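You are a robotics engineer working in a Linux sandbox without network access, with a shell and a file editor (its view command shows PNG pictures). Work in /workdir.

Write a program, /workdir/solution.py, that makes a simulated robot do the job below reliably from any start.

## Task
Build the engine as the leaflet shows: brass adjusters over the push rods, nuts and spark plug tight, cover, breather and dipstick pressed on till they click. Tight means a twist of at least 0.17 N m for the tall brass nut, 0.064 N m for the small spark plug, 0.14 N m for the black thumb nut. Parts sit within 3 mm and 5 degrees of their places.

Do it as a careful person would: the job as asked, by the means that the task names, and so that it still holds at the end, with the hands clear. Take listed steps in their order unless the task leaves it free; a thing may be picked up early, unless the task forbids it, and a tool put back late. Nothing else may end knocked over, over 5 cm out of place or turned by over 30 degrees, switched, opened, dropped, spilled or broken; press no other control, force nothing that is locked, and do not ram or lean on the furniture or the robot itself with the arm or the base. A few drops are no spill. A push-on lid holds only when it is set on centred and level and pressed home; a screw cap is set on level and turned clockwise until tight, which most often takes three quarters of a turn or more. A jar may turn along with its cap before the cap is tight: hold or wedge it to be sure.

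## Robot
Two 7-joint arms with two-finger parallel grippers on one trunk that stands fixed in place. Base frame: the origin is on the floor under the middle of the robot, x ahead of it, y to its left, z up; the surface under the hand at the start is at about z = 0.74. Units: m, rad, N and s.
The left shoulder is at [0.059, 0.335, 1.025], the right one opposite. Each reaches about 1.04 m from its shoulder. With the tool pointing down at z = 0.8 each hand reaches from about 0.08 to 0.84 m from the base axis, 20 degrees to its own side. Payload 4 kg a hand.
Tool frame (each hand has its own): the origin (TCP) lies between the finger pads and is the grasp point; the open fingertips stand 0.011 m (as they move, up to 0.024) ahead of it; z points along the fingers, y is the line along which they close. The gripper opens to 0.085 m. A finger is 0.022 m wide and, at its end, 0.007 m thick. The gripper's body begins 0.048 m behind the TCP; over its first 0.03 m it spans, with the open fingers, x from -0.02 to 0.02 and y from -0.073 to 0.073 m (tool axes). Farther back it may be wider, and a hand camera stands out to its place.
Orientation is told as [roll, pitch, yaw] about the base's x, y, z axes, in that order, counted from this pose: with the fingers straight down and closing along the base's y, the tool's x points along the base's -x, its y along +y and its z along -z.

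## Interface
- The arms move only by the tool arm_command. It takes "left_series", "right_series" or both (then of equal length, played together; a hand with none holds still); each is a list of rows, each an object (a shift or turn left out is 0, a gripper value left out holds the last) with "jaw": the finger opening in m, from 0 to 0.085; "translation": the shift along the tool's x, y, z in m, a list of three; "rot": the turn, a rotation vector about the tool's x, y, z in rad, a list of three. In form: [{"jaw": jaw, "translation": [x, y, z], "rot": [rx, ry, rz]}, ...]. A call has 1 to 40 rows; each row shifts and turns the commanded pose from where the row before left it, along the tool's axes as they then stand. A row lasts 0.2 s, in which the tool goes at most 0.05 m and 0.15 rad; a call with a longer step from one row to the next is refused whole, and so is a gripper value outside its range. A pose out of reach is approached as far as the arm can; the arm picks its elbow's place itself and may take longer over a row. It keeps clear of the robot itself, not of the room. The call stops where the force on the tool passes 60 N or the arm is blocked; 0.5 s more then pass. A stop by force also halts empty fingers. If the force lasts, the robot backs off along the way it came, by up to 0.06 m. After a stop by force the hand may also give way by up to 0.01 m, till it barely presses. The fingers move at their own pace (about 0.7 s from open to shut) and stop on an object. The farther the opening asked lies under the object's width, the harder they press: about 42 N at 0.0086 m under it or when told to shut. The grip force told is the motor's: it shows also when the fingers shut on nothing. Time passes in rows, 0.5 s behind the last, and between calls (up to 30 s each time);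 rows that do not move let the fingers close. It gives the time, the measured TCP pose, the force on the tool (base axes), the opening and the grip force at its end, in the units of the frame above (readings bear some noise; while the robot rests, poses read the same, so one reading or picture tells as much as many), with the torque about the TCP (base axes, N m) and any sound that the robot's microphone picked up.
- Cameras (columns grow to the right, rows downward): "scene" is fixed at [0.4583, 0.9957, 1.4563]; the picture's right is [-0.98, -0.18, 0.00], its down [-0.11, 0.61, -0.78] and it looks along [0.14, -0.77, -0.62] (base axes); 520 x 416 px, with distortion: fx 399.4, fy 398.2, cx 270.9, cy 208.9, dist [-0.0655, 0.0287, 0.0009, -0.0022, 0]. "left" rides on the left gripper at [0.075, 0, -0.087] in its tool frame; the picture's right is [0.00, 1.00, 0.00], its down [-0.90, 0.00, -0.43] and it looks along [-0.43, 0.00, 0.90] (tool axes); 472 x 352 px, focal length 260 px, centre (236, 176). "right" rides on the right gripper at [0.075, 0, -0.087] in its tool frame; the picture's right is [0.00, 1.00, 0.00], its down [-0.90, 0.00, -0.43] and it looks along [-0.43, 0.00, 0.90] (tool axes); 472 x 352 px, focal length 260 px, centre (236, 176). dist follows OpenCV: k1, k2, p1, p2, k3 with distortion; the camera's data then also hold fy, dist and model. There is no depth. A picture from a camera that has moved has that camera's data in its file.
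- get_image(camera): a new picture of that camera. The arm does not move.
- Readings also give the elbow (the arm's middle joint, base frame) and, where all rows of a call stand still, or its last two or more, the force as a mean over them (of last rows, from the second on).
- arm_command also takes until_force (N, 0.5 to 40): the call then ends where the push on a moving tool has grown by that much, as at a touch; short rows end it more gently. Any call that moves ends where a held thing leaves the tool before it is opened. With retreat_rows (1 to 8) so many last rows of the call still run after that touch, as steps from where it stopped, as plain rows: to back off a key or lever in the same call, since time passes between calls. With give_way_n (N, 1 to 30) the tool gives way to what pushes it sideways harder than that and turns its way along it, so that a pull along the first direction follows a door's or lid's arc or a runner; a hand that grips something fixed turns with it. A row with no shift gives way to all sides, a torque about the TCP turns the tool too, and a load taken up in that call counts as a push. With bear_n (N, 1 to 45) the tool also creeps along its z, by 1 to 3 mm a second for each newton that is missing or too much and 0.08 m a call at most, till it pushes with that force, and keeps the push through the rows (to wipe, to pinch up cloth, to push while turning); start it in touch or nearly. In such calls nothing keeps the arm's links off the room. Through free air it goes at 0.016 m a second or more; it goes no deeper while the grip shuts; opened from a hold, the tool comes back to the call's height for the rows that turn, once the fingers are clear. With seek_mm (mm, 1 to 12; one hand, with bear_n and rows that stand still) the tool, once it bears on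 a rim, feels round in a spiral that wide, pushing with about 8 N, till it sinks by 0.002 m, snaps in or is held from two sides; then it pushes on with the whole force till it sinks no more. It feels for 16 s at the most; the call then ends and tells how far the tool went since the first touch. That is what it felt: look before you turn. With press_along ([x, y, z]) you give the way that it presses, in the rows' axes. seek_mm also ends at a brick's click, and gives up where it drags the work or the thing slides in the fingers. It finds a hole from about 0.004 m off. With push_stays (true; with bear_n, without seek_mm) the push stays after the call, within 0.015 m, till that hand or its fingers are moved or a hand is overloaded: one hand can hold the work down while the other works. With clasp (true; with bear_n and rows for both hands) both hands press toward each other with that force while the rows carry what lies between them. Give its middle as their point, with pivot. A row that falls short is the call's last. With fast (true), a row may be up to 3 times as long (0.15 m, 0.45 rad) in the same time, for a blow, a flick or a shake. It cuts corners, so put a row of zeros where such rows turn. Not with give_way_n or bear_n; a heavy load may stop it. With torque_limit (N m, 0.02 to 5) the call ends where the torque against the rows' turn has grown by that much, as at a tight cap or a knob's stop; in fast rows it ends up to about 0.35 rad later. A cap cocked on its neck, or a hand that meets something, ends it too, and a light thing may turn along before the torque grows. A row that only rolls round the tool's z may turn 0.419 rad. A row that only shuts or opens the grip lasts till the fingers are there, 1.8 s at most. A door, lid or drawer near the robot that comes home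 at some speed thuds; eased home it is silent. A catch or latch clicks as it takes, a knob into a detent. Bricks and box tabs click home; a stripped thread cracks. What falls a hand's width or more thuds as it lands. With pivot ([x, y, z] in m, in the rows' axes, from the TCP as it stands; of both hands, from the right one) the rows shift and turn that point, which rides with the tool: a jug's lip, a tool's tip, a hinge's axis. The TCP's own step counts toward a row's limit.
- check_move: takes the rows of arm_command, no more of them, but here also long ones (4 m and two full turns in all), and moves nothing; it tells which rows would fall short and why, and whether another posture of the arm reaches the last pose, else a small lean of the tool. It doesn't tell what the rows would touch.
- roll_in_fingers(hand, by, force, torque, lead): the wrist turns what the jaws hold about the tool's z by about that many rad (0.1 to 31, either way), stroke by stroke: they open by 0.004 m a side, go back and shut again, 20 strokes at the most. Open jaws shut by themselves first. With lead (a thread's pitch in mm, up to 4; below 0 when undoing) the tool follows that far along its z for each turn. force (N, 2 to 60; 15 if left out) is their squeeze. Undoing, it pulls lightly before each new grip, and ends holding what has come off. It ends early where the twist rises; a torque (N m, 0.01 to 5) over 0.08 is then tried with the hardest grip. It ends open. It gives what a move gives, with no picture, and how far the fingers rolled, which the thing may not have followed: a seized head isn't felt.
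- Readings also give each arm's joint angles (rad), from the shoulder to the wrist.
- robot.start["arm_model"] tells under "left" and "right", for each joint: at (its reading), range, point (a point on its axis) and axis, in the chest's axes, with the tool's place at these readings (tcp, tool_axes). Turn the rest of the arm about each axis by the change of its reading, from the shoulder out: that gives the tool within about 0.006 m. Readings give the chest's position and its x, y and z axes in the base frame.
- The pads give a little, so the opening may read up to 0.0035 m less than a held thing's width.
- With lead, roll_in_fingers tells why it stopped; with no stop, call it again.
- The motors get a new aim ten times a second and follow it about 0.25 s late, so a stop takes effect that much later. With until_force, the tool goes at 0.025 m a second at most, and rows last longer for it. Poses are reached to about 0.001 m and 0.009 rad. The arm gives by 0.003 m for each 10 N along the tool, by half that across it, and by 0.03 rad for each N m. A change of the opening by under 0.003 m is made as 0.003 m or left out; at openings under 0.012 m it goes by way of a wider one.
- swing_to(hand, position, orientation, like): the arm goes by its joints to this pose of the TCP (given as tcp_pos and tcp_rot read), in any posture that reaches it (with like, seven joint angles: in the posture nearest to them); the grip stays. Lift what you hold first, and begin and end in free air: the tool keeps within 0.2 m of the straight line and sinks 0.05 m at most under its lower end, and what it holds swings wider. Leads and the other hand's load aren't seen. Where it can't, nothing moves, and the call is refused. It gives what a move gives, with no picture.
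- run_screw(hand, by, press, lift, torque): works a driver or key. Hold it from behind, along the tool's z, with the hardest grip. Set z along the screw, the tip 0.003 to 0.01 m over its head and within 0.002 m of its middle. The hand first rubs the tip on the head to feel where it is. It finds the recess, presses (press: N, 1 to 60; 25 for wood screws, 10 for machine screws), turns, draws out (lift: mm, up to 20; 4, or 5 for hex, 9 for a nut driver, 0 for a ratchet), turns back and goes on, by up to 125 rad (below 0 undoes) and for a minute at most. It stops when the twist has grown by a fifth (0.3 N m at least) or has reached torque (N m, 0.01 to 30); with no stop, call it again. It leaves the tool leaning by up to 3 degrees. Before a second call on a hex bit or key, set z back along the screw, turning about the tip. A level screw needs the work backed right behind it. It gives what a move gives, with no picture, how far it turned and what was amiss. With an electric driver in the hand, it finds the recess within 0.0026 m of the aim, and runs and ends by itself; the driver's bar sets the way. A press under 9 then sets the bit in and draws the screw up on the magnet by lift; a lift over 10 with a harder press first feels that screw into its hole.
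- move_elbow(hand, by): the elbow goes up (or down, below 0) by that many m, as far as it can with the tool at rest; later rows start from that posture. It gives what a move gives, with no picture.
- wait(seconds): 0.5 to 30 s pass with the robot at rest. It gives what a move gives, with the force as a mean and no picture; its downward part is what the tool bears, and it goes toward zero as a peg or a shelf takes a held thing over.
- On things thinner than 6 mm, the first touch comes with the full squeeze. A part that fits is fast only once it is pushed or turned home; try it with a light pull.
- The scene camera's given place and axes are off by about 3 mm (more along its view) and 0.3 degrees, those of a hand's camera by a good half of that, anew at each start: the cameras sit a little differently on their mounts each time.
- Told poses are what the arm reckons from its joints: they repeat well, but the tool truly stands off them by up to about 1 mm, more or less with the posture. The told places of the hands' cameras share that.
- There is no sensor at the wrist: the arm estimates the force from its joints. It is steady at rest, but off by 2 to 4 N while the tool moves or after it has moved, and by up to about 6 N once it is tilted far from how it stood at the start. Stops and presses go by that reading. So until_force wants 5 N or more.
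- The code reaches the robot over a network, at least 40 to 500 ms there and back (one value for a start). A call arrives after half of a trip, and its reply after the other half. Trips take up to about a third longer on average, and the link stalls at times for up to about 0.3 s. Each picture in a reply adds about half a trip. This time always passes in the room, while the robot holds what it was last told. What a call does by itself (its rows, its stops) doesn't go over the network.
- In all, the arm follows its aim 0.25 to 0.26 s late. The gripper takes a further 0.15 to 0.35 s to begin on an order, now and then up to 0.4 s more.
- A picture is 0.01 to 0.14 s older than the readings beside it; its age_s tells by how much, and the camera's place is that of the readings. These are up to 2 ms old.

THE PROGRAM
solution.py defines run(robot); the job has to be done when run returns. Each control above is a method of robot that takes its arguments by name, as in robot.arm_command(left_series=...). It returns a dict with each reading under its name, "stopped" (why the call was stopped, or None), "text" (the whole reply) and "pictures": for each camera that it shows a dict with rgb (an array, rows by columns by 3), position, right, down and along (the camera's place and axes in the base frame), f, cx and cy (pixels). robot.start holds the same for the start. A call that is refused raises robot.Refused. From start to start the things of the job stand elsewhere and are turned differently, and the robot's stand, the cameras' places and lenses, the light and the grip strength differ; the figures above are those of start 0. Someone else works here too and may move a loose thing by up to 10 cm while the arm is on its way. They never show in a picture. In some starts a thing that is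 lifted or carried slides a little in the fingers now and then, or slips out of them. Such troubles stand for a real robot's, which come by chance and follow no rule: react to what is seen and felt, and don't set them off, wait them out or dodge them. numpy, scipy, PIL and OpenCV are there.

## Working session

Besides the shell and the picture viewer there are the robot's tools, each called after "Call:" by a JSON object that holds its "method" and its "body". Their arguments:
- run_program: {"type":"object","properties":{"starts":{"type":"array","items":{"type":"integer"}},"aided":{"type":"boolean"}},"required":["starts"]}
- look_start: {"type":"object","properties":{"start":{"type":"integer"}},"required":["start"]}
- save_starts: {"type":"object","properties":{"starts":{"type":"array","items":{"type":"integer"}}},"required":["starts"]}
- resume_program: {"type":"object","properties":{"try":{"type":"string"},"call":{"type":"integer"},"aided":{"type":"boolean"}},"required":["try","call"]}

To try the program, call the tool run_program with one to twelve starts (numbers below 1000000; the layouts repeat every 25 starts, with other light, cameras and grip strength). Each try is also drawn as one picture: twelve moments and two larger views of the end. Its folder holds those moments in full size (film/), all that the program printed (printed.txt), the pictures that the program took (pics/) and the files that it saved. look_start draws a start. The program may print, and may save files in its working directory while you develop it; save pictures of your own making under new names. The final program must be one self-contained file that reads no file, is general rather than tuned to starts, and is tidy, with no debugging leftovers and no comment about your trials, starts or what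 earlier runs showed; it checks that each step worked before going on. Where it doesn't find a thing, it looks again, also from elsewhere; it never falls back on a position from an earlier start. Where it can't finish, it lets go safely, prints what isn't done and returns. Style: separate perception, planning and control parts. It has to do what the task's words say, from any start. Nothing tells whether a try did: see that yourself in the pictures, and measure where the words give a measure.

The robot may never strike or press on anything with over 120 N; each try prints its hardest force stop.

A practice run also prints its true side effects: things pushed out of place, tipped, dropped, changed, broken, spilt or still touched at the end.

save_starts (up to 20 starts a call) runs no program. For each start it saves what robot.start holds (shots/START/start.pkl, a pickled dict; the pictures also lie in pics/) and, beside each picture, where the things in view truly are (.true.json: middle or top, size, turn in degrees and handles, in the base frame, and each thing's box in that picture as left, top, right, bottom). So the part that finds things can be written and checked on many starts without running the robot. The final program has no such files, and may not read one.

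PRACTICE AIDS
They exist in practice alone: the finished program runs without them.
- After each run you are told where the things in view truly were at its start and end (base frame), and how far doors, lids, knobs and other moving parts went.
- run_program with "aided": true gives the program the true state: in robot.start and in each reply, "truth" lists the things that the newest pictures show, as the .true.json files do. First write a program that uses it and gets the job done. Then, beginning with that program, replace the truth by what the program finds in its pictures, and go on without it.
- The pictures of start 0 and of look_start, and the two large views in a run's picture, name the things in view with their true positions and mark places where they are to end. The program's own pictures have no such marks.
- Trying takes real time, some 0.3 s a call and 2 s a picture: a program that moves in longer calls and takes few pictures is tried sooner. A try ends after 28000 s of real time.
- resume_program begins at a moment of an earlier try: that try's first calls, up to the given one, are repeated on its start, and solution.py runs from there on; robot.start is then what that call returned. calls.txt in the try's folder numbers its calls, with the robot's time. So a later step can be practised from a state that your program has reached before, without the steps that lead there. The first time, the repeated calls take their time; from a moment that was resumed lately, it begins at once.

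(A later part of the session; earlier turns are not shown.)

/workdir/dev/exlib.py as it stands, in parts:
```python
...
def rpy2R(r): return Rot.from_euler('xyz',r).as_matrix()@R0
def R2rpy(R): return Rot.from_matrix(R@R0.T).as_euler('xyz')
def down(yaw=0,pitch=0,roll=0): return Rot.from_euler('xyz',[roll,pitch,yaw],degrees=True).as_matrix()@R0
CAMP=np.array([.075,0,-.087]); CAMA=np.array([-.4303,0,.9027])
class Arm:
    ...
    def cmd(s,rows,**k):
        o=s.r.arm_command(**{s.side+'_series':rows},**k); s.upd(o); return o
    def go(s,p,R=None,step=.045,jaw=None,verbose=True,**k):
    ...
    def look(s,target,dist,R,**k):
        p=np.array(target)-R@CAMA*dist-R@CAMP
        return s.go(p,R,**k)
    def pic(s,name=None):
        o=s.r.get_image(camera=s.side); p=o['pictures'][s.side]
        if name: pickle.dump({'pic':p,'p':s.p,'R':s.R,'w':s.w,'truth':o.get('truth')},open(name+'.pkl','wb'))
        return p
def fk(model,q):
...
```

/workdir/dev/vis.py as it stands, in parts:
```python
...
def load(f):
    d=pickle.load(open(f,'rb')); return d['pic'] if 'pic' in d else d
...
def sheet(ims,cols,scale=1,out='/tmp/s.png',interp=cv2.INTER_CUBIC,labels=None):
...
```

```bash
cd /workdir; cat > dev/ex2.py <<'E'
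def run(robot):
    L=Arm(robot,'left'); Rr=Arm(robot,'right')
    # right: engine
    L.go([.40,.5,1.1],down(-90))
    e=np.array([.565,.1,.86])
    Rr.go([.5,-.1,1.1],down(-45))
    for k,(yaw,pitch,t,d) in enumerate([(0,0,e,.21),(-90,0,e,.21),(-180,0,e,.21),(-270,0,e,.21),(-270,-50,[.565,.03,.85],.2)]):
        Rr.look(t,d,down(yaw,pitch),verbose=(k==4)) if k not in (2,3) else [Rr.look(t,d,down(yaw+45,pitch),verbose=False),Rr.look(t,d,down(yaw,pitch))]
        Rr.pic(f'eng_{k}')
    Rr.go([.5,-.15,1.0],down(-180))
    # drift test
    for i in range(6):
        Rr.cmd([{'translation':[.0003,0,0]}]); print('small',Rr.p, R2rpy(Rr.R).round(3))
    for i in range(3):
        Rr.cmd([{'translation':[0,0,0]}]); print('zero',Rr.p)
    for i in range(4):
        Rr.cmd([{'translation':[0,.03*(-1)**i,0]}]); print('pm',Rr.p)
    Rr.cp=Rr.cp+[.0018,0,0]
    for name,t in [('nut',[.588,-.218,.751]),('rocker',[.574,-.331,.756]),('dip',[.56,-.1,.75]),('breather',[.414,-.179,.754]),('follower',[.645,-.145,.754])]:
        for k,(yaw,pitch,d) in enumerate([(-180,0,.16),(-90,-25,.16)] if name in('nut','rocker','breather') else [(-90,0,.2)]):
            Rr.go(np.r_[Rr.cp[:2],.9],verbose=False)
            R=down(yaw,pitch); p=np.array(t)-R@CAMA*d-R@CAMP
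            Rr.go(np.r_[p[:2],.9],R,verbose=False); Rr.go(p,R); Rr.pic(f'{name}_{k}')
    Rr.go(np.r_[Rr.cp[:2],.9],verbose=False)
    for k,t in enumerate([[.7,-.15,.76],[.7,-.27,.78]]):
        Rr.look(t,.2,down(0,-30)); Rr.pic(f'rack_{k}')
    Rr.go(np.r_[Rr.cp[:2],.95],verbose=False)
    Rr.look([.8,-.04,.76],.22,down(0,-10)); Rr.pic('cover')
    Rr.go([.45,-.3,1.05],down(-90))
    for name,t in [('head',[.385,.512,.785]),('barrel',[.387,.252,.79]),('gask',[.696,.338,.753])]:
        for k,(yaw,pitch,d) in enumerate([(-180,20,.18),(-90,-35,.18)] if name!='gask' else [(-90,0,.2),(0,-35,.18)]):
            L.go(np.r_[L.cp[:2],.95],verbose=False)
            R=down(yaw,pitch); p=np.array(t)-R@CAMA*d-R@CAMP
            L.go(np.r_[p[:2],.95],R,verbose=False); L.go(p,R); L.pic(f'{name}_{k}')
E
cat dev/exlib.py dev/ex2.py > solution.py
```

```text
(no output)
```

Call:
{"method": "run_program", "body": {"starts": [0]}}

```text
start 0: the program ran to its end; ended at 126 s after 93 calls; force stops 0; side effects: te head is still touched; picture: runs/004_start0/film.png
truly, at the start (base frame, m): cam follower middle [0.645, -0.145, 0.754], turned 8.0 degrees; push rod middle [0.7, -0.241, 0.791], turned -90.0 degrees; push rod middle [0.7, -0.283, 0.791], turned -90.0 degrees; yellow base gasket middle [0.696, 0.338, 0.753], turned -87.0 degrees; cylinder barrel middle [0.387, 0.252, 0.768], turned 81.0 degrees; copper head gasket middle [0.702, 0.474, 0.753], turned -94.0 degrees; finned cylinder head middle [0.385, 0.512, 0.774], turned 133.0 degrees; rocker assembly middle [0.574, -0.331, 0.756], turned -54.0 degrees; tall brass nut middle [0.588, -0.218, 0.751], turned 94.0 degrees; tall brass nut middle [0.744, -0.042, 0.751], turned -145.0 degrees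; tall brass nut middle [0.636, -0.405, 0.751], turned -138.0 degrees; tall brass nut middle [0.738, 0.092, 0.751], turned -175.0 degrees; small spark plug middle [0.7, -0.199, 0.78], turned -90.0 degrees; black thumb nut middle [0.715, 0.002, 0.747], turned -7.0 degrees; red rocker cover middle [0.836, -0.054, 0.762], turned 60.0 degrees; blue breather middle [0.414, -0.179, 0.754], turned -19.0 degrees
truly, at the end (base frame, m): cam follower middle [0.645, -0.145, 0.754], turned 8.0 degrees; push rod middle [0.7, -0.241, 0.791], turned -90.0 degrees; push rod middle [0.7, -0.283, 0.791], turned -90.0 degrees; yellow base gasket middle [0.696, 0.338, 0.753], turned -87.0 degrees; cylinder barrel middle [0.387, 0.252, 0.768], turned 81.0 degrees; copper head gasket middle [0.702, 0.474, 0.753], turned -94.0 degrees; finned cylinder head middle [0.391, 0.502, 0.774], turned 133.0 degrees; rocker assembly middle [0.574, -0.331, 0.756], turned -54.0 degrees; tall brass nut middle [0.588, -0.218, 0.751], turned 94.0 degrees; tall brass nut middle [0.744, -0.042, 0.751], turned -145.0 degrees; tall brass nut middle [0.636, -0.405, 0.751], turned -138.0 degrees; tall brass nut middle [0.738, 0.092, 0.751], turned -175.0 degrees; small spark plug middle [0.7, -0.199, 0.78], turned -90.0 degrees; black thumb nut middle [0.715, 0.002, 0.747], turned -7.0 degrees; red rocker cover middle [0.836, -0.054, 0.762], turned 60.0 degrees; blue breather middle [0.414, -0.179, 0.754], turned -19.0 degrees
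  0.8435] err mm [ 0.3  0.4 -0. ] rot [ 0.004 -0.002 -0.   ] F [ 1.2 -0.2  1.5] w 0.0851 q [0.079, 0.895, -0.717, 1.368, 0.611, 1.1, 0.686] t 61.5 None []
right go [ 0.4078 -0.179   0.8114] err mm [0.9 0.5 0.5] rot [ 0.002  0.002 -0.   ] F [ 0.8  0.  -0.8] w 0.0851 q [0.164, 0.562, -0.332, 2.04, 0.314, 0.588, -0.71] t 67.9 None []
right go [ 0.414  -0.1603  0.8087] err mm [0.3 0.1 0.2] rot [ 0.     0.002 -0.001] F [-1.5 -0.9  1.6] w 0.0851 q [0.325, 0.817, -0.592, 1.765, 0.777, 1.178, 0.241] t 73.7 None []
right go [ 0.645  -0.1339  0.8475] err mm [0.5 0.1 1.2] rot [ 0.005 -0.004  0.002] F [0.  0.4 2.1] w 0.0851 q [0.026, 1.011, -0.717, 1.075, 0.623, 1.251, 0.894] t 78.3 None []
right go [ 0.6437 -0.15    0.8355] err mm [ 0.6 -0.1  0.8] rot [ 0.003 -0.001  0.005] F [ 2.2 -0.7  0.4] w 0.0851 q [-0.058, 0.833, -0.724, 1.756, 1.459, 0.675, 1.585] t 82.7 None []
right go [ 0.6437 -0.27    0.8555] err mm [ 0.5 -0.1  0.8] rot [ 0.004 -0.001  0.003] F [1.8 0.1 1.4] w 0.0851 q [-0.361, 0.756, -0.763, 1.852, 1.426, 0.546, 1.799] t 84.3 None []
right go [ 0.7613 -0.04    0.8665] err mm [0.6 0.5 0.9] rot [ 0.005  0.002 -0.003] F [ 2.1 -0.1 -0.7] w 0.0851 q [0.318, 1.292, -0.88, 0.316, 0.925, 1.492, 2.578] t 88.4 None []
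right go [ 0.45 -0.3   1.05] err mm [-1.  -0.1  0.4] rot [ 0.004 -0.009 -0.002] F [0.  1.9 0.3] w 0.0851 q [-0.552, 0.291, -0.82, 1.6, 0.216, 1.335, 1.272] t 91.8 None []
left go [0.3615 0.512  0.8568] err mm [  47.  -166.8    6.8] rot [-0.291  0.141  1.834] F [ 1.1 -0.1  0.2] w 0.0851 q [-0.757, 1.377, -1.894, 2.1, 1.283, 1.826, 3.033] t 96.2 None []
left go [0.385  0.5573 0.8454] err mm [ -27.2 -180.8  100.2] rot [-0.059  0.126  1.535] F [-1.   0.7 -0.5] w 0.0851 q [-1.517, 1.082, -2.196, 2.529, 1.3, 1.155, 1.874] t 101.9 None []
left go [0.3635 0.252  0.8618] err mm [195.4  91.1 105.1] rot [-0.606  0.161  2.188] F [ 0.4 -0.1  1.4] w 0.0851 q [-0.721, 1.281, -1.972, 1.597, 1.36, 1.806, 3.058] t 107.1 None []
left go [0.387  0.2973 0.8504] err mm [129.4  30.1  90.5] rot [-0.617  0.162  2.187] F [0.  0.9 0.8] w 0.0851 q [-0.798, 0.934, -1.599, 2.454, 1.981, 1.363, 0.44] t 113.2 None []
left go [0.696  0.3491 0.8465] err mm [-381.7  160.7  -61.7] rot [-0.613  0.163  2.186] F [-0.3  1.8  0. ] w 0.0851 q [-1.833, 1.859, -1.925, 2.285, 1.419, 1.532, 2.033] t 118.9 None []
left go [0.6507 0.338  0.8134] err mm [-286.6  135.9  -24.4] rot [-0.633  0.124  2.173] F [ 2.4 -0.7 24.8] w 0.0858 q [-1.131, 1.082, -1.36, 2.269, 1.415, 1.236, -0.199] t 125.8 None []
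```

```bash
cd /workdir; head -24 runs/004_start0/printed.txt | cut -c1-200; cat > /tmp/a.py <<'E'
import sys; sys.path.insert(0,'/workdir/dev')
from vis import *
r='runs/004_start0/'
sheet([load(r+f'{n}.pkl')['rgb'][96:256,156:316] for n in 'nut_0 nut_1 rocker_0 rocker_1 dip_0 breather_0 breather_1 follower_0'.split()],4,2.8,'/tmp/s1.png')
sheet([load(r+f'{n}.pkl')['rgb'][30:290,60:420] for n in 'eng_0 eng_1 eng_2 eng_4 rack_0 rack_1'.split()],3,1.7,'/tmp/s2.png')
E
python3 /tmp/a.py
```

```text
left go [0.4 0.5 1.1] err mm [   6.9 -125.9    4. ] rot [-0.006 -0.004  0.641] F [ 0.7 -0.8  1.4] w 0.0851 q [-0.902, 0.981, -2.155, 1.562, 0.901, 2.047, 3.061] t 2.6 None []
right go [ 0.5 -0.1  1.1] err mm [ 0.   0.5 -0.6] rot [-0.004 -0.001  0.001] F [0.6 0.  0.2] w 0.0851 q [0.25, 0.483, -0.428, 1.094, 0.197, 1.602, 1.733] t 4.5 None []
right go [0.5804 0.1    0.9626] err mm [0.1 0.5 0.5] rot [0.002 0.002 0.   ] F [-0.1  0.7 -0.6] w 0.0851 q [0.672, 1.044, -0.082, 0.419, 0.068, 1.681, -0.707] t 13.8 None []
right go [0.565  0.0846 0.9626] err mm [0.2 0.8 0.2] rot [ 0.002 -0.005  0.   ] F [0.8 0.3 1.7] w 0.0851 q [0.733, 0.932, 0.155, 0.651, -0.122, 1.559, -2.21] t 17.8 None []
right go [ 0.565  -0.0488  0.9017] err mm [-0.1  0.7  0.4] rot [-0.004 -0.006  0.003] F [1.5 2.8 0.3] w 0.0851 q [-0.199, 0.824, -0.478, 1.611, -0.759, 0.799, -1.133] t 20.2 None []
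right go [ 0.5  -0.15  1.  ] err mm [-0.5  0.4  0.7] rot [ 0.005 -0.002 -0.   ] F [ 0.8 -0.5 -0.5] w 0.0851 q [0.117, 0.466, -0.417, 1.445, 0.188, 1.267, -0.55] t 23.7 None []
small [ 0.5003 -0.1496  0.9999] [-0.005  0.     3.14 ]
small [ 0.5002 -0.1496  1.0001] [-0.005  0.     3.14 ]
small [ 0.5014 -0.1496  0.9998] [-0.005  0.     3.14 ]
small [ 0.5014 -0.1496  0.9998] [-0.005  0.     3.14 ]
small [ 0.5014 -0.1496  0.9998] [-0.005  0.     3.14 ]
small [ 0.5021 -0.1493  0.9998] [-0.005  0.     3.14 ]
zero [ 0.5021 -0.1493  0.9998]
zero [ 0.5021 -0.1493  0.9998]
zero [ 0.5021 -0.1493  0.9998]
pm [ 0.5017 -0.1795  0.9998]
pm [ 0.5019 -0.1492  1.    ]
pm [ 0.5019 -0.1799  1.0002]
pm [ 0.5019 -0.1499  0.9998]
right go [ 0.5818 -0.218   0.8084] err mm [-0.   0.4  0.1] rot [ 0.002 -0.    -0.   ] F [1.  0.  1.4] w 0.0851 q [0.014, 0.815, -0.339, 1.494, 0.314, 0.887, -0.454] t 39.4 None []
right go [ 0.588  -0.1993  0.8057] err mm [ 0.4  0.2 -0.4] rot [-0.002  0.004  0.   ] F [-0.1 -1.8  0. ] w 0.0851 q [0.213, 1.004, -0.504, 1.264, 0.815, 1.335, 0.654] t 45.2 None []
right go [ 0.5678 -0.331   0.8134] err mm [0.7 0.3 0.5] rot [0.003 0.    0.002] F [0.5 0.8 1.9] w 0.0851 q [-0.211, 0.763, -0.337, 1.588, 0.305, 0.845, -0.243] t 50.9 None []
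right go [ 0.574  -0.3123  0.8107] err mm [ 0.6  0.3 -0.3] rot [-0.002 -0.     0.002] F [-0.9 -0.3  1.7] w 0.0851 q [-0.009, 0.901, -0.513, 1.499, 0.887, 1.19, 0.703] t 56.5 None []
right go [ 0.56   -0.0889  0.8435] err mm [ 0.3  0.4 -0. ] rot [ 0.004 -0.002 -0.   ] F [ 1.2 -0.2  1.5] w 0.0851 q [0.079, 0.895, -0.717, 1.368, 0.611, 1.1, 0.686] t 61.5 None []
```

View /tmp/s1.png

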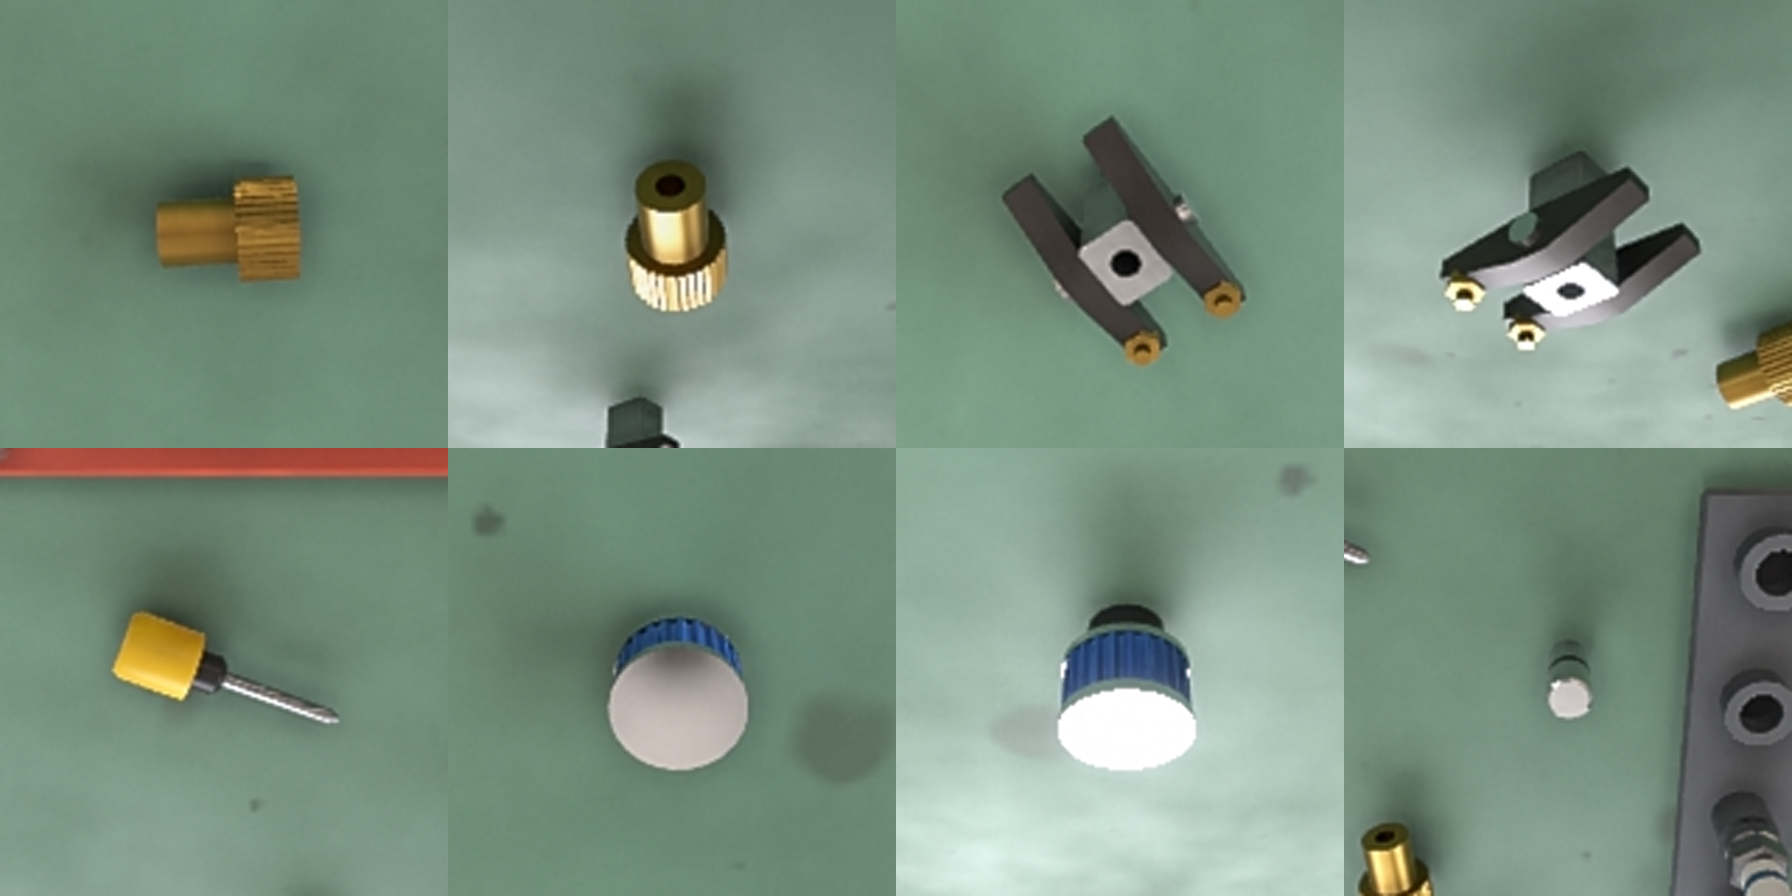

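View /tmp/s2.png

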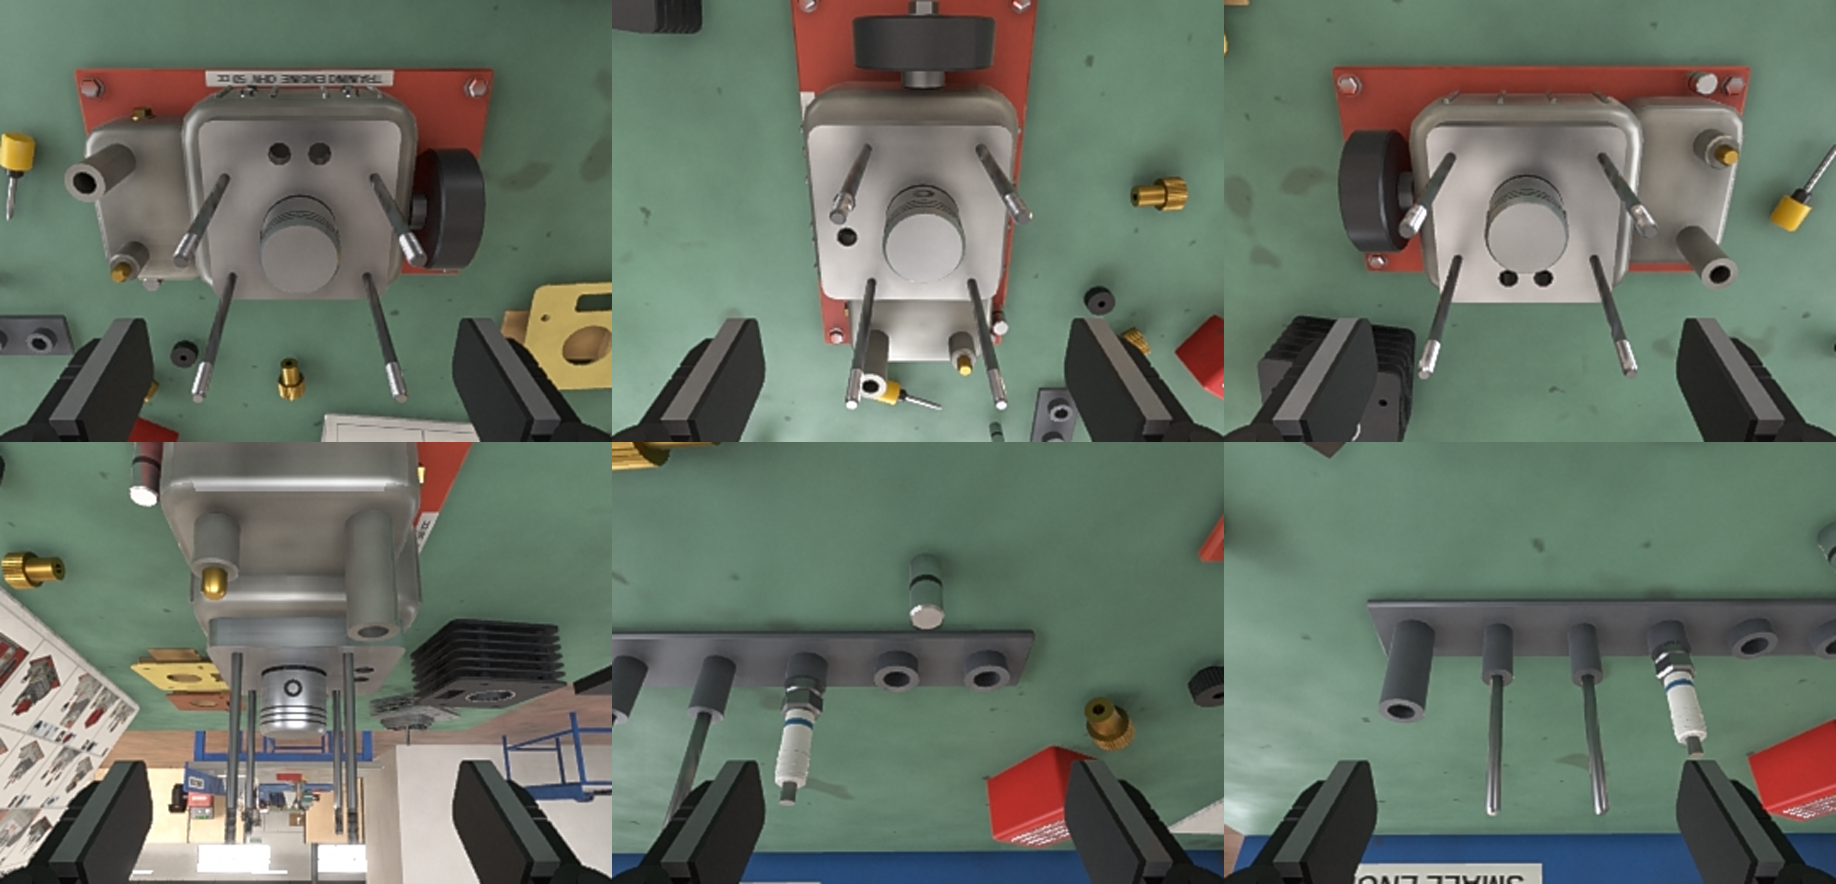

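```bash
cd /workdir; cat > /tmp/a.py <<'E'
import sys; sys.path.insert(0,'/workdir/dev')
from vis import *
from exlib import *
ims=[]
for side in ['left','right']:
  for s in range(12):
    st=pickle.load(open(f'shots/{s}/start.pkl','rb')); p=st['pictures'][side]
    R=rpy2R(st[side+'_tcp_rot']); t=np.array(st[side+'_tcp_pos'])
    Rc=R.T@np.stack([p['right'],p['down'],p['along']],1)
    a=np.arctan2(.43,.9028); N=np.array([[0,1,0],[-np.cos(a),0,-np.sin(a)],[-np.sin(a),0,np.cos(a)]]).T
    print(side,s,(R.T@(p['position']-t)*1e3).round(1),(Rot.from_matrix(N.T@Rc).as_rotvec()*1e3).round(1),st[side+'_grip_width'],p['f'],p['cx'],p['cy'],p['age_s'])
    ims.append(np.hstack([p['rgb'][205:245,115:160],p['rgb'][205:245,312:357]]))
sheet(ims,4,5,'/tmp/s1.png',cv2.INTER_NEAREST)
for n in 'nut_0 nut_1 eng_0 eng_1 eng_2 eng_4 rack_0'.split():
    d=pickle.load(open(f'runs/004_start0/{n}.pkl','rb')); p=d['pic']; R=d['R']; t=d['p']
    Rc=R.T@np.stack([p['right'],p['down'],p['along']],1)
    print(n,(R.T@(p['position']-t)*1e3).round(1),(Rot.from_matrix(N.T@Rc).as_rotvec()*1e3).round(1))
E
python3 /tmp/a.py
```

```text
left 0 [ 74.1   0.4 -88.1] [-0.3  0.5  1. ] 0.0851 260.3 236.0 176.0 0.03
left 1 [ 74.2  -0.  -88.2] [-0.7 -2.4  1.5] 0.0851 260.3 236.0 176.0 0.037
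left 2 [ 73.9  -0.2 -88.4] [ 0.  -0.6 -0.4] 0.0851 260.3 236.0 176.0 0.029
left 3 [ 74.    0.1 -88.6] [1.3 0.5 0. ] 0.0853 260.3 236.0 176.0 0.115
left 4 [ 73.8   0.3 -88.3] [ 0.2 -0.   1. ] 0.0852 260.3 236.0 176.0 0.018
left 5 [ 73.9   0.4 -88.5] [-0.8 -1.8 -2. ] 0.0851 260.3 236.0 176.0 0.039
left 6 [ 74.1   0.2 -88.5] [ 0.7 -0.8  0.4] 0.0851 260.3 236.0 176.0 0.034
left 7 [ 73.9  -0.1 -88.3] [1.5 0.8 0.3] 0.0851 260.3 236.0 176.0 0.02
left 8 [ 74.    0.2 -88.4] [-0.9  0.5  0.2] 0.0851 260.3 236.0 176.0 0.05
left 9 [ 73.8   0.2 -88.6] [-0.7 -0.2 -2. ] 0.0851 260.3 236.0 176.0 0.087
left 10 [ 73.9   0.2 -88.3] [-2.3 -0.7  0.5] 0.0852 260.3 236.0 176.0 0.04
left 11 [ 73.7   0.2 -88.3] [-0.2  0.5 -1.1] 0.0853 260.3 236.0 176.0 0.04
right 0 [ 75.5   1.5 -86.8] [-0.7  0.5  0.7] 0.0851 260.3 236.0 176.0 0.04
right 1 [ 75.6   1.3 -86.7] [-1.4 -2.2  0.3] 0.0851 260.3 236.0 176.0 0.029
right 2 [ 75.5   1.3 -86.9] [ 0.4 -1.1 -0.7] 0.0851 260.3 236.0 176.0 0.044
right 3 [ 75.5   1.4 -87.1] [ 0.9 -0.4 -0. ] 0.0853 260.3 236.0 176.0 0.118
right 4 [ 75.5   1.2 -87.2] [ 0.9 -0.2  0.3] 0.0852 260.3 236.0 176.0 0.038
right 5 [ 75.3   1.3 -87.1] [-1.4 -0.6 -1.9] 0.0851 260.3 236.0 176.0 0.044
right 6 [ 75.3   1.6 -87.1] [-0.  -1.2  0.3] 0.0851 260.3 236.0 176.0 0.035
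right 7 [ 75.3   1.3 -87.1] [ 1.4 -0.1  0.9] 0.0851 260.3 236.0 176.0 0.037
right 8 [ 75.5   1.4 -87.2] [-0.5  1.4 -0. ] 0.0851 260.3 236.0 176.0 0.028
right 9 [ 75.2   1.3 -86.9] [-1.9 -0.  -2.7] 0.0851 260.3 236.0 176.0 0.109
right 10 [ 75.2   1.6 -87. ] [-1.7 -1.5  0.3] 0.0852 260.3 236.0 176.0 0.033
right 11 [ 75.5   1.  -87. ] [ 1.4  0.1 -2.1] 0.0853 260.3 236.0 176.0 0.047
nut_0 [ 75.2   1.6 -86.9] [-0.7 -1.2 -0.3]
nut_1 [ 75.4   0.9 -87.1] [1.9 1.1 0.8]
eng_0 [ 75.8   1.3 -85.7] [-0.2  0.5  2.5]
eng_1 [ 75.5   0.9 -87.6] [ 2.1  1.7 -1.5]
eng_2 [ 75.3   1.3 -86.3] [-0.2 -0.3 -0.4]
eng_4 [ 76.7   1.6 -87.3] [-2.4 -3.8  4.3]
rack_0 [ 75.4   1.5 -86.9] [-0.4 -0.4  3.1]
```

View /tmp/s1.png

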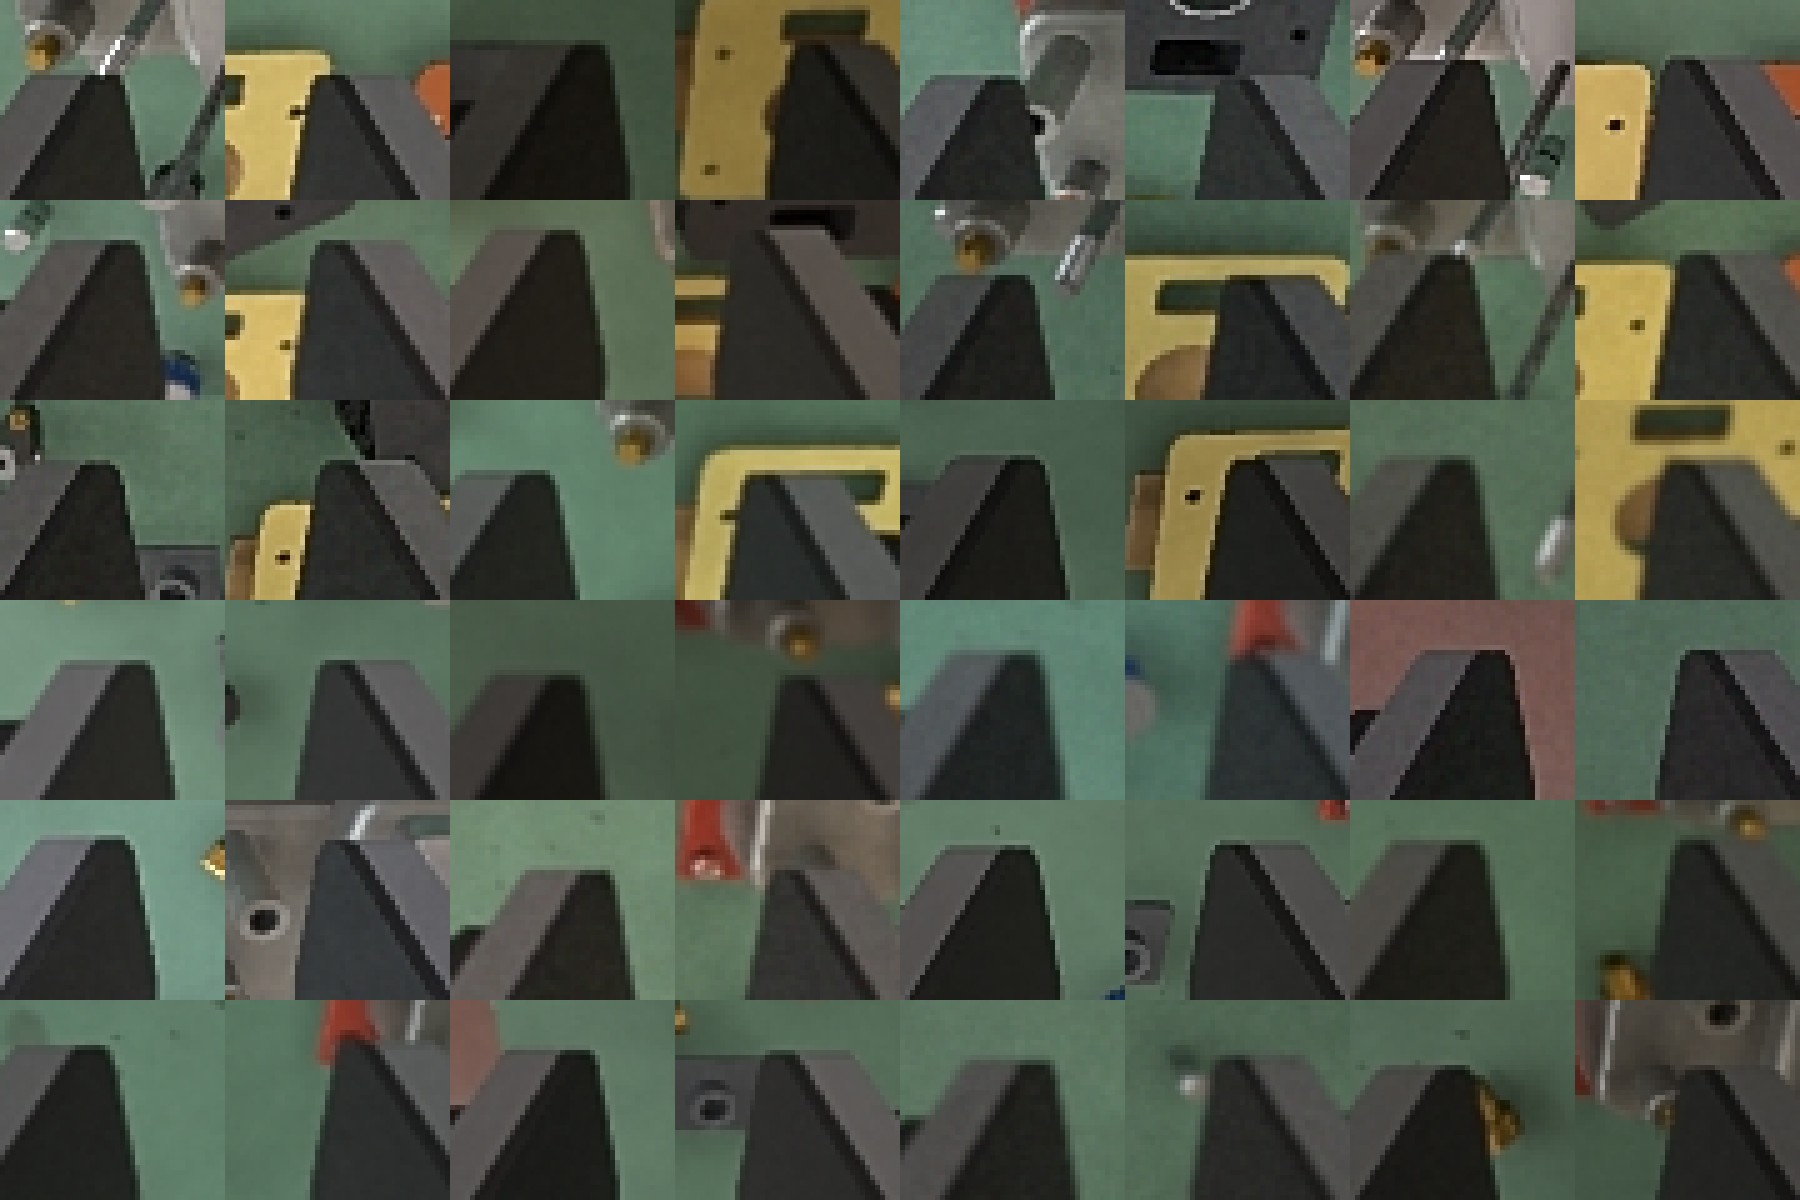

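```bash
mkdir -p /workdir/src && cd /workdir
cat > src/10_geometry.py <<'E'
import itertools
import math
from dataclasses import dataclass, field

import cv2
import numpy as np
from scipy import ndimage
from scipy.spatial.transform import Rotation

# =============================================================================
# Geometry. Poses are 4 x 4 matrices in the base frame; lengths are in metres.
# =============================================================================

MM = 1e-3
DEG = math.pi / 180
UP = np.array([0.0, 0.0, 1.0])
FINGERS_DOWN = np.diag([-1.0, 1.0, -1.0, 1.0])


class Trouble(Exception):
    """A step did not go as planned."""


def pose(position=(0, 0, 0), rotation=np.eye(3)):
    matrix = np.eye(4)
    matrix[:3, :3] = rotation
    matrix[:3, 3] = position
    return matrix


def shift(x=0.0, y=0.0, z=0.0):
    return pose((x, y, z))


def turn(x=0.0, y=0.0, z=0.0):
    """The pose that turns by this rotation vector."""
    return pose(rotation=cv2.Rodrigues(np.array([x, y, z], float))[0])


def inverse(frame):
    return pose(-frame[:3, :3].T @ frame[:3, 3], frame[:3, :3].T)


def apply(frame, points):
    return np.asarray(points) @ frame[:3, :3].T + frame[:3, 3]


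def unit(vectors):
    return vectors / np.maximum(np.linalg.norm(vectors, axis=-1, keepdims=True), 1e-12)


def wrap(angle, period=2 * math.pi):
    return (angle + period / 2) % period - period / 2


def rotation_vector(frame):
    return Rotation.from_matrix(frame[:3, :3]).as_rotvec()


def yaw_of(frame):
    return math.atan2(frame[1, 0], frame[0, 0])


def tilt_of(frame):
    """The angle between the frame's z and the vertical."""
    return math.acos(np.clip(frame[2, 2], -1, 1))


def gap(first, second):
    """The distance and the angle between two poses."""
    step = inverse(first) @ second
    return np.linalg.norm(step[:3, 3]), np.linalg.norm(rotation_vector(step))


def swing(start, end):
    """The shortest rotation vector that takes one direction to another."""
    axis = np.cross(start, end)
    return unit(axis) * math.atan2(np.linalg.norm(axis), np.dot(start, end))


def tool_pose(position, yaw=0.0, pitch=0.0):
    """Fingers down, turned by yaw; a pitch above 0 points the camera more steeply down."""
    return shift(*position) @ turn(z=yaw) @ turn(y=pitch) @ FINGERS_DOWN


def at_height(frame, z):
    return shift(z=z - frame[2, 3]) @ frame


def glide(start, end, step=0.045, step_angle=0.14, extra_turns=0):
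    """Poses on the straight way to end; z swings the short way while the tool rolls about it."""
    lean = swing(start[:3, 2], end[:3, 2])
    roll = yaw_of(inverse(turn(*lean) @ start) @ end) + 2 * math.pi * extra_turns
    way = end[:3, 3] - start[:3, 3]
    count = max(1, math.ceil(max(np.linalg.norm(way) / step,
                                 math.hypot(np.linalg.norm(lean), roll) / step_angle)))
    return [pose(start[:3, 3] + way * s, (turn(*lean * s) @ start @ turn(z=roll * s))[:3, :3])
            for s in np.arange(1, count + 1) / count]
E
cat > src/50_kinematics.py <<'E'


# =============================================================================
# Planning: what the arms can reach.
# =============================================================================

class Kinematics:
    """One arm as shoulder, elbow and wrist, with the elbow free to swivel about their line."""

    LIMITS = np.array([3.05, 2.19, 3.05, 2.53, 3.05, 2.04, 3.05])
    UPPER_ARM, FOREARM, HAND = 0.4208, 0.3143, 0.309

    def __init__(self, start, side):
        chest = np.array(start["chest position"])
        points = np.array(start["arm_model"][side]["point"]) + chest
        self.shoulder = np.array([points[0, 0], points[0, 1], points[1, 2]])
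        self.outward = 1 if side == "left" else -1
        self.signs = np.array([-1, 1, 1, 1, 1, 1, 1] if side == "left" else [1, 1, -1, 1, -1, 1, -1])

    def _triangle(self, tools):
        wrist = tools[:, :3, 3] - self.HAND * tools[:, :3, 2]
        span = np.linalg.norm(wrist - self.shoulder, axis=1)
        along = (wrist - self.shoulder) / span[:, None]
        upward = unit(UP - along * along[:, 2:])
        return wrist, span, along, upward, self.outward * np.cross(upward, along)

    def swivel(self, tool, elbow):
        """How far the elbow leans outward from its highest place."""
        _, _, _, upward, sideways = self._triangle(tool[None])
        arm = elbow - self.shoulder
        return math.atan2(arm @ sideways[0], arm @ upward[0])

    def solve(self, tools, swivel=0.3):
        """Joint angles, reach to spare, elbow and wrist for each of the tool poses."""
        tools = np.asarray(tools).reshape(-1, 4, 4)
        wrist, span, along, upward, sideways = self._triangle(tools)
        spare = self.UPPER_ARM + self.FOREARM - span
        span = np.clip(span, 0.15, self.UPPER_ARM + self.FOREARM - 0.001)
        foot = (self.UPPER_ARM ** 2 - self.FOREARM ** 2 + span ** 2) / (2 * span)
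        height = np.sqrt(self.UPPER_ARM ** 2 - foot ** 2)
        out = math.cos(swivel) * upward + math.sin(swivel) * sideways
        upper = along * foot[:, None] + out * height[:, None]
        fore = unit(along * span[:, None] - upper)
        hinge = unit(np.cross(upper, fore))
        hand = np.stack([np.cross(hinge, fore), hinge, fore], 1) @ tools[:, :3, :3]
        heading = np.arctan2(upper[:, 1], upper[:, 0])
        level = np.stack([-np.sin(heading), np.cos(heading), 0 * heading], 1)
        angles = np.stack([
            heading,
            np.arccos(np.clip(unit(upper)[:, 2], -1, 1)),
            np.arctan2(np.sum(np.cross(level, hinge) * unit(upper), 1), np.sum(level * hinge, 1)),
            np.arccos(np.clip(np.sum(unit(upper) * fore, 1), -1, 1)),
            np.arctan2(hand[:, 1, 2], hand[:, 0, 2]),
            np.arccos(np.clip(hand[:, 2, 2], -1, 1)),
            np.arctan2(-hand[:, 2, 1], hand[:, 2, 0])], 1)
        return angles * self.signs, spare, self.shoulder + upper, wrist

    def ease(self, tools, roll_matters=True):
        """From 1 (comfortable) down to 0 (at the arm's limits) and below, for each tool pose."""
        angles, spare, _, _ = self.solve(tools)
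        room = self.LIMITS - np.abs(angles)
        terms = [(spare - 0.008) / 0.04, (room[:, 3] - 0.1) / 0.3, (room[:, 4] - 0.7) / 0.6,
                 (room[:, 5] - 0.05) / 0.2, (angles[:, 5] - 0.3) / 0.3]
        if roll_matters:
            terms.append((room[:, 6] - 0.2) / 0.5)
        return np.minimum(np.min(terms, 0), 1.0)

    def unwound(self, start, roll, end):
        """The extra turns for glide that keep the last joint, now at roll, off its stops."""
        best = []
        for turns in (0, 1, -1):
            poses = [start] + glide(start, end, extra_turns=turns)
            rolls = np.unwrap(self.solve(poses)[0][:, 6])
            rolls += roll - rolls[0]
            best.append((max(np.abs(rolls[1:]).max(), self.LIMITS[6] - 0.1), len(poses), turns))
        return min(best)[2]
E
cat > /tmp/b.py <<'E'
import sys,re,pickle; sys.path.insert(0,'/workdir/dev')
import exlib
exec(open('src/10_geometry.py').read()+open('src/50_kinematics.py').read())
s=pickle.load(open('shots/0/start.pkl','rb'))
for l in open('runs/004_start0/printed.txt'):
    m=re.match(r'(\w+) go .* q (\[.*?\])',l)
    if m:
        side=m[1]; q=np.array(eval(m[2])); p,R,pts,ax=exlib.fk(s['arm_model'][side],q)
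        K=Kinematics(s,side); T=pose(p,R); sw=K.swivel(T,pts[3])
        a,sp,_,_=K.solve(T,sw); print(side,p.round(2),'sw %.2f'%sw,'spare %.3f'%sp[0],q,wrap(a[0]-q).round(2),K.ease(T).round(2))
E
python3 /tmp/b.py
```

```text
left [0.41 0.37 1.1 ] sw 1.64 spare 0.214 [-0.902  0.981 -2.155  1.562  0.901  2.047  3.061] [-0.04 -0.01 -0.04  0.02 -0.04  0.02 -0.01] [1.]
right [ 0.5 -0.1  1.1] sw 0.27 spare 0.107 [ 0.25   0.483 -0.428  1.094  0.197  1.602  1.733] [-0.03 -0.01 -0.06  0.01  0.02  0.   -0.02] [1.]
right [0.58 0.1  0.96] sw 0.16 spare 0.016 [ 0.672  1.044 -0.082  0.419  0.068  1.681 -0.707] [-0.01 -0.   -0.09  0.    0.08 -0.   -0.02] [0.2]
right [0.57 0.09 0.96] sw -0.08 spare 0.037 [ 0.733  0.932  0.155  0.651 -0.122  1.559 -2.21 ] [-0.02  0.   -0.06 -0.    0.05 -0.   -0.02] [0.73]
right [ 0.56 -0.05  0.9 ] sw 0.37 spare 0.223 [-0.199  0.824 -0.478  1.611 -0.759  0.799 -1.133] [-0.02 -0.01 -0.03  0.01  0.02 -0.02 -0.02] [1.]
right [ 0.5  -0.15  1.  ] sw 0.24 spare 0.182 [ 0.117  0.466 -0.417  1.445  0.188  1.267 -0.55 ] [-0.03 -0.01 -0.05  0.01  0.02  0.   -0.02] [1.]
right [ 0.58 -0.22  0.81] sw 0.27 spare 0.193 [ 0.014  0.815 -0.339  1.494  0.314  0.887 -0.454] [-0.02 -0.   -0.03  0.01  0.03  0.01 -0.03] [1.]
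right [ 0.59 -0.2   0.81] sw 0.45 spare 0.142 [ 0.213  1.004 -0.504  1.264  0.815  1.335  0.654] [-0.02 -0.01 -0.03  0.02  0.02  0.01 -0.02] [1.]
right [ 0.57 -0.33  0.81] sw 0.26 spare 0.217 [-0.211  0.763 -0.337  1.588  0.305  0.845 -0.243] [-0.02 -0.   -0.03  0.01  0.03  0.   -0.03] [1.]
right [ 0.57 -0.31  0.81] sw 0.42 spare 0.196 [-0.009  0.901 -0.513  1.499  0.887  1.19   0.703] [-0.02 -0.01 -0.03  0.02  0.02  0.01 -0.02] [1.]
right [ 0.56 -0.09  0.84] sw 0.57 spare 0.166 [ 0.079  0.895 -0.717  1.368  0.611  1.1    0.686] [-0.02 -0.01 -0.03  0.02  0.02  0.01 -0.02] [1.]
right [ 0.41 -0.18  0.81] sw 0.20 spare 0.343 [ 0.164  0.562 -0.332  2.04   0.314  0.588 -0.71 ] [-0.02 -0.   -0.04  0.01  0.03  0.   -0.04] [1.]
right [ 0.41 -0.16  0.81] sw 0.44 spare 0.266 [ 0.325  0.817 -0.592  1.765  0.777  1.178  0.241] [-0.02 -0.01 -0.03  0.02  0.01  0.01 -0.02] [1.]
right [ 0.65 -0.13  0.85] sw 0.63 spare 0.105 [ 0.026  1.011 -0.717  1.075  0.623  1.251  0.894] [-0.02 -0.01 -0.04  0.02  0.02  0.01 -0.02] [1.]
right [ 0.64 -0.15  0.84] sw 0.54 spare 0.264 [-0.058  0.833 -0.724  1.756  1.459  0.675  1.585] [-0.02 -0.01 -0.03  0.02  0.01  0.02 -0.01] [0.64]
right [ 0.64 -0.27  0.86] sw 0.52 spare 0.291 [-0.361  0.756 -0.763  1.852  1.426  0.546  1.799] [-0.02 -0.01 -0.04  0.02  0.01  0.02 -0.01] [0.23]
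right [ 0.76 -0.04  0.87] sw 0.92 spare 0.010 [ 0.318  1.292 -0.88   0.316  0.925  1.492  2.578] [-0.02 -0.01 -0.07  0.02  0.06  0.02 -0.01] [0.05]
right [ 0.45 -0.3   1.05] sw 0.29 spare 0.223 [-0.552  0.291 -0.82   1.6    0.216  1.335  1.272] [-0.06 -0.01 -0.08  0.02  0.01  0.   -0.02] [1.]
left [0.41 0.35 0.86] sw 1.67 spare 0.366 [-0.757  1.377 -1.894  2.1    1.283  1.826  3.033] [-0.03 -0.01 -0.04  0.03 -0.04  0.02 -0.01] [0.82]
left [0.36 0.38 0.95] sw 1.63 spare 0.498 [-1.517  1.082 -2.196  2.529  1.3    1.155  1.874] [-0.04 -0.01 -0.1   0.02 -0.08  0.02 -0.01] [-0.4]
left [0.56 0.34 0.97] sw 1.72 spare 0.223 [-0.721  1.281 -1.972  1.597  1.36   1.806  3.058] [-0.04 -0.01 -0.03  0.03 -0.03  0.02 -0.  ] [0.8]
left [0.52 0.33 0.94] sw 1.10 spare 0.476 [-0.798  0.934 -1.599  2.454  1.981  1.363  0.44 ] [-0.04 -0.01 -0.07  0.03 -0.05  0.02  0.01] [-0.17]
left [0.31 0.51 0.78] sw 2.04 spare 0.423 [-1.833  1.859 -1.925  2.285  1.419  1.532  2.033] [-0.03 -0.01 -0.04  0.03 -0.05  0.02 -0.  ] [0.21]
left [0.36 0.47 0.79] sw 1.09 spare 0.418 [-1.131  1.082 -1.36   2.269  1.415  1.236 -0.199] [-0.03 -0.01 -0.05  0.03 -0.03  0.02 -0.  ] [0.44]
```

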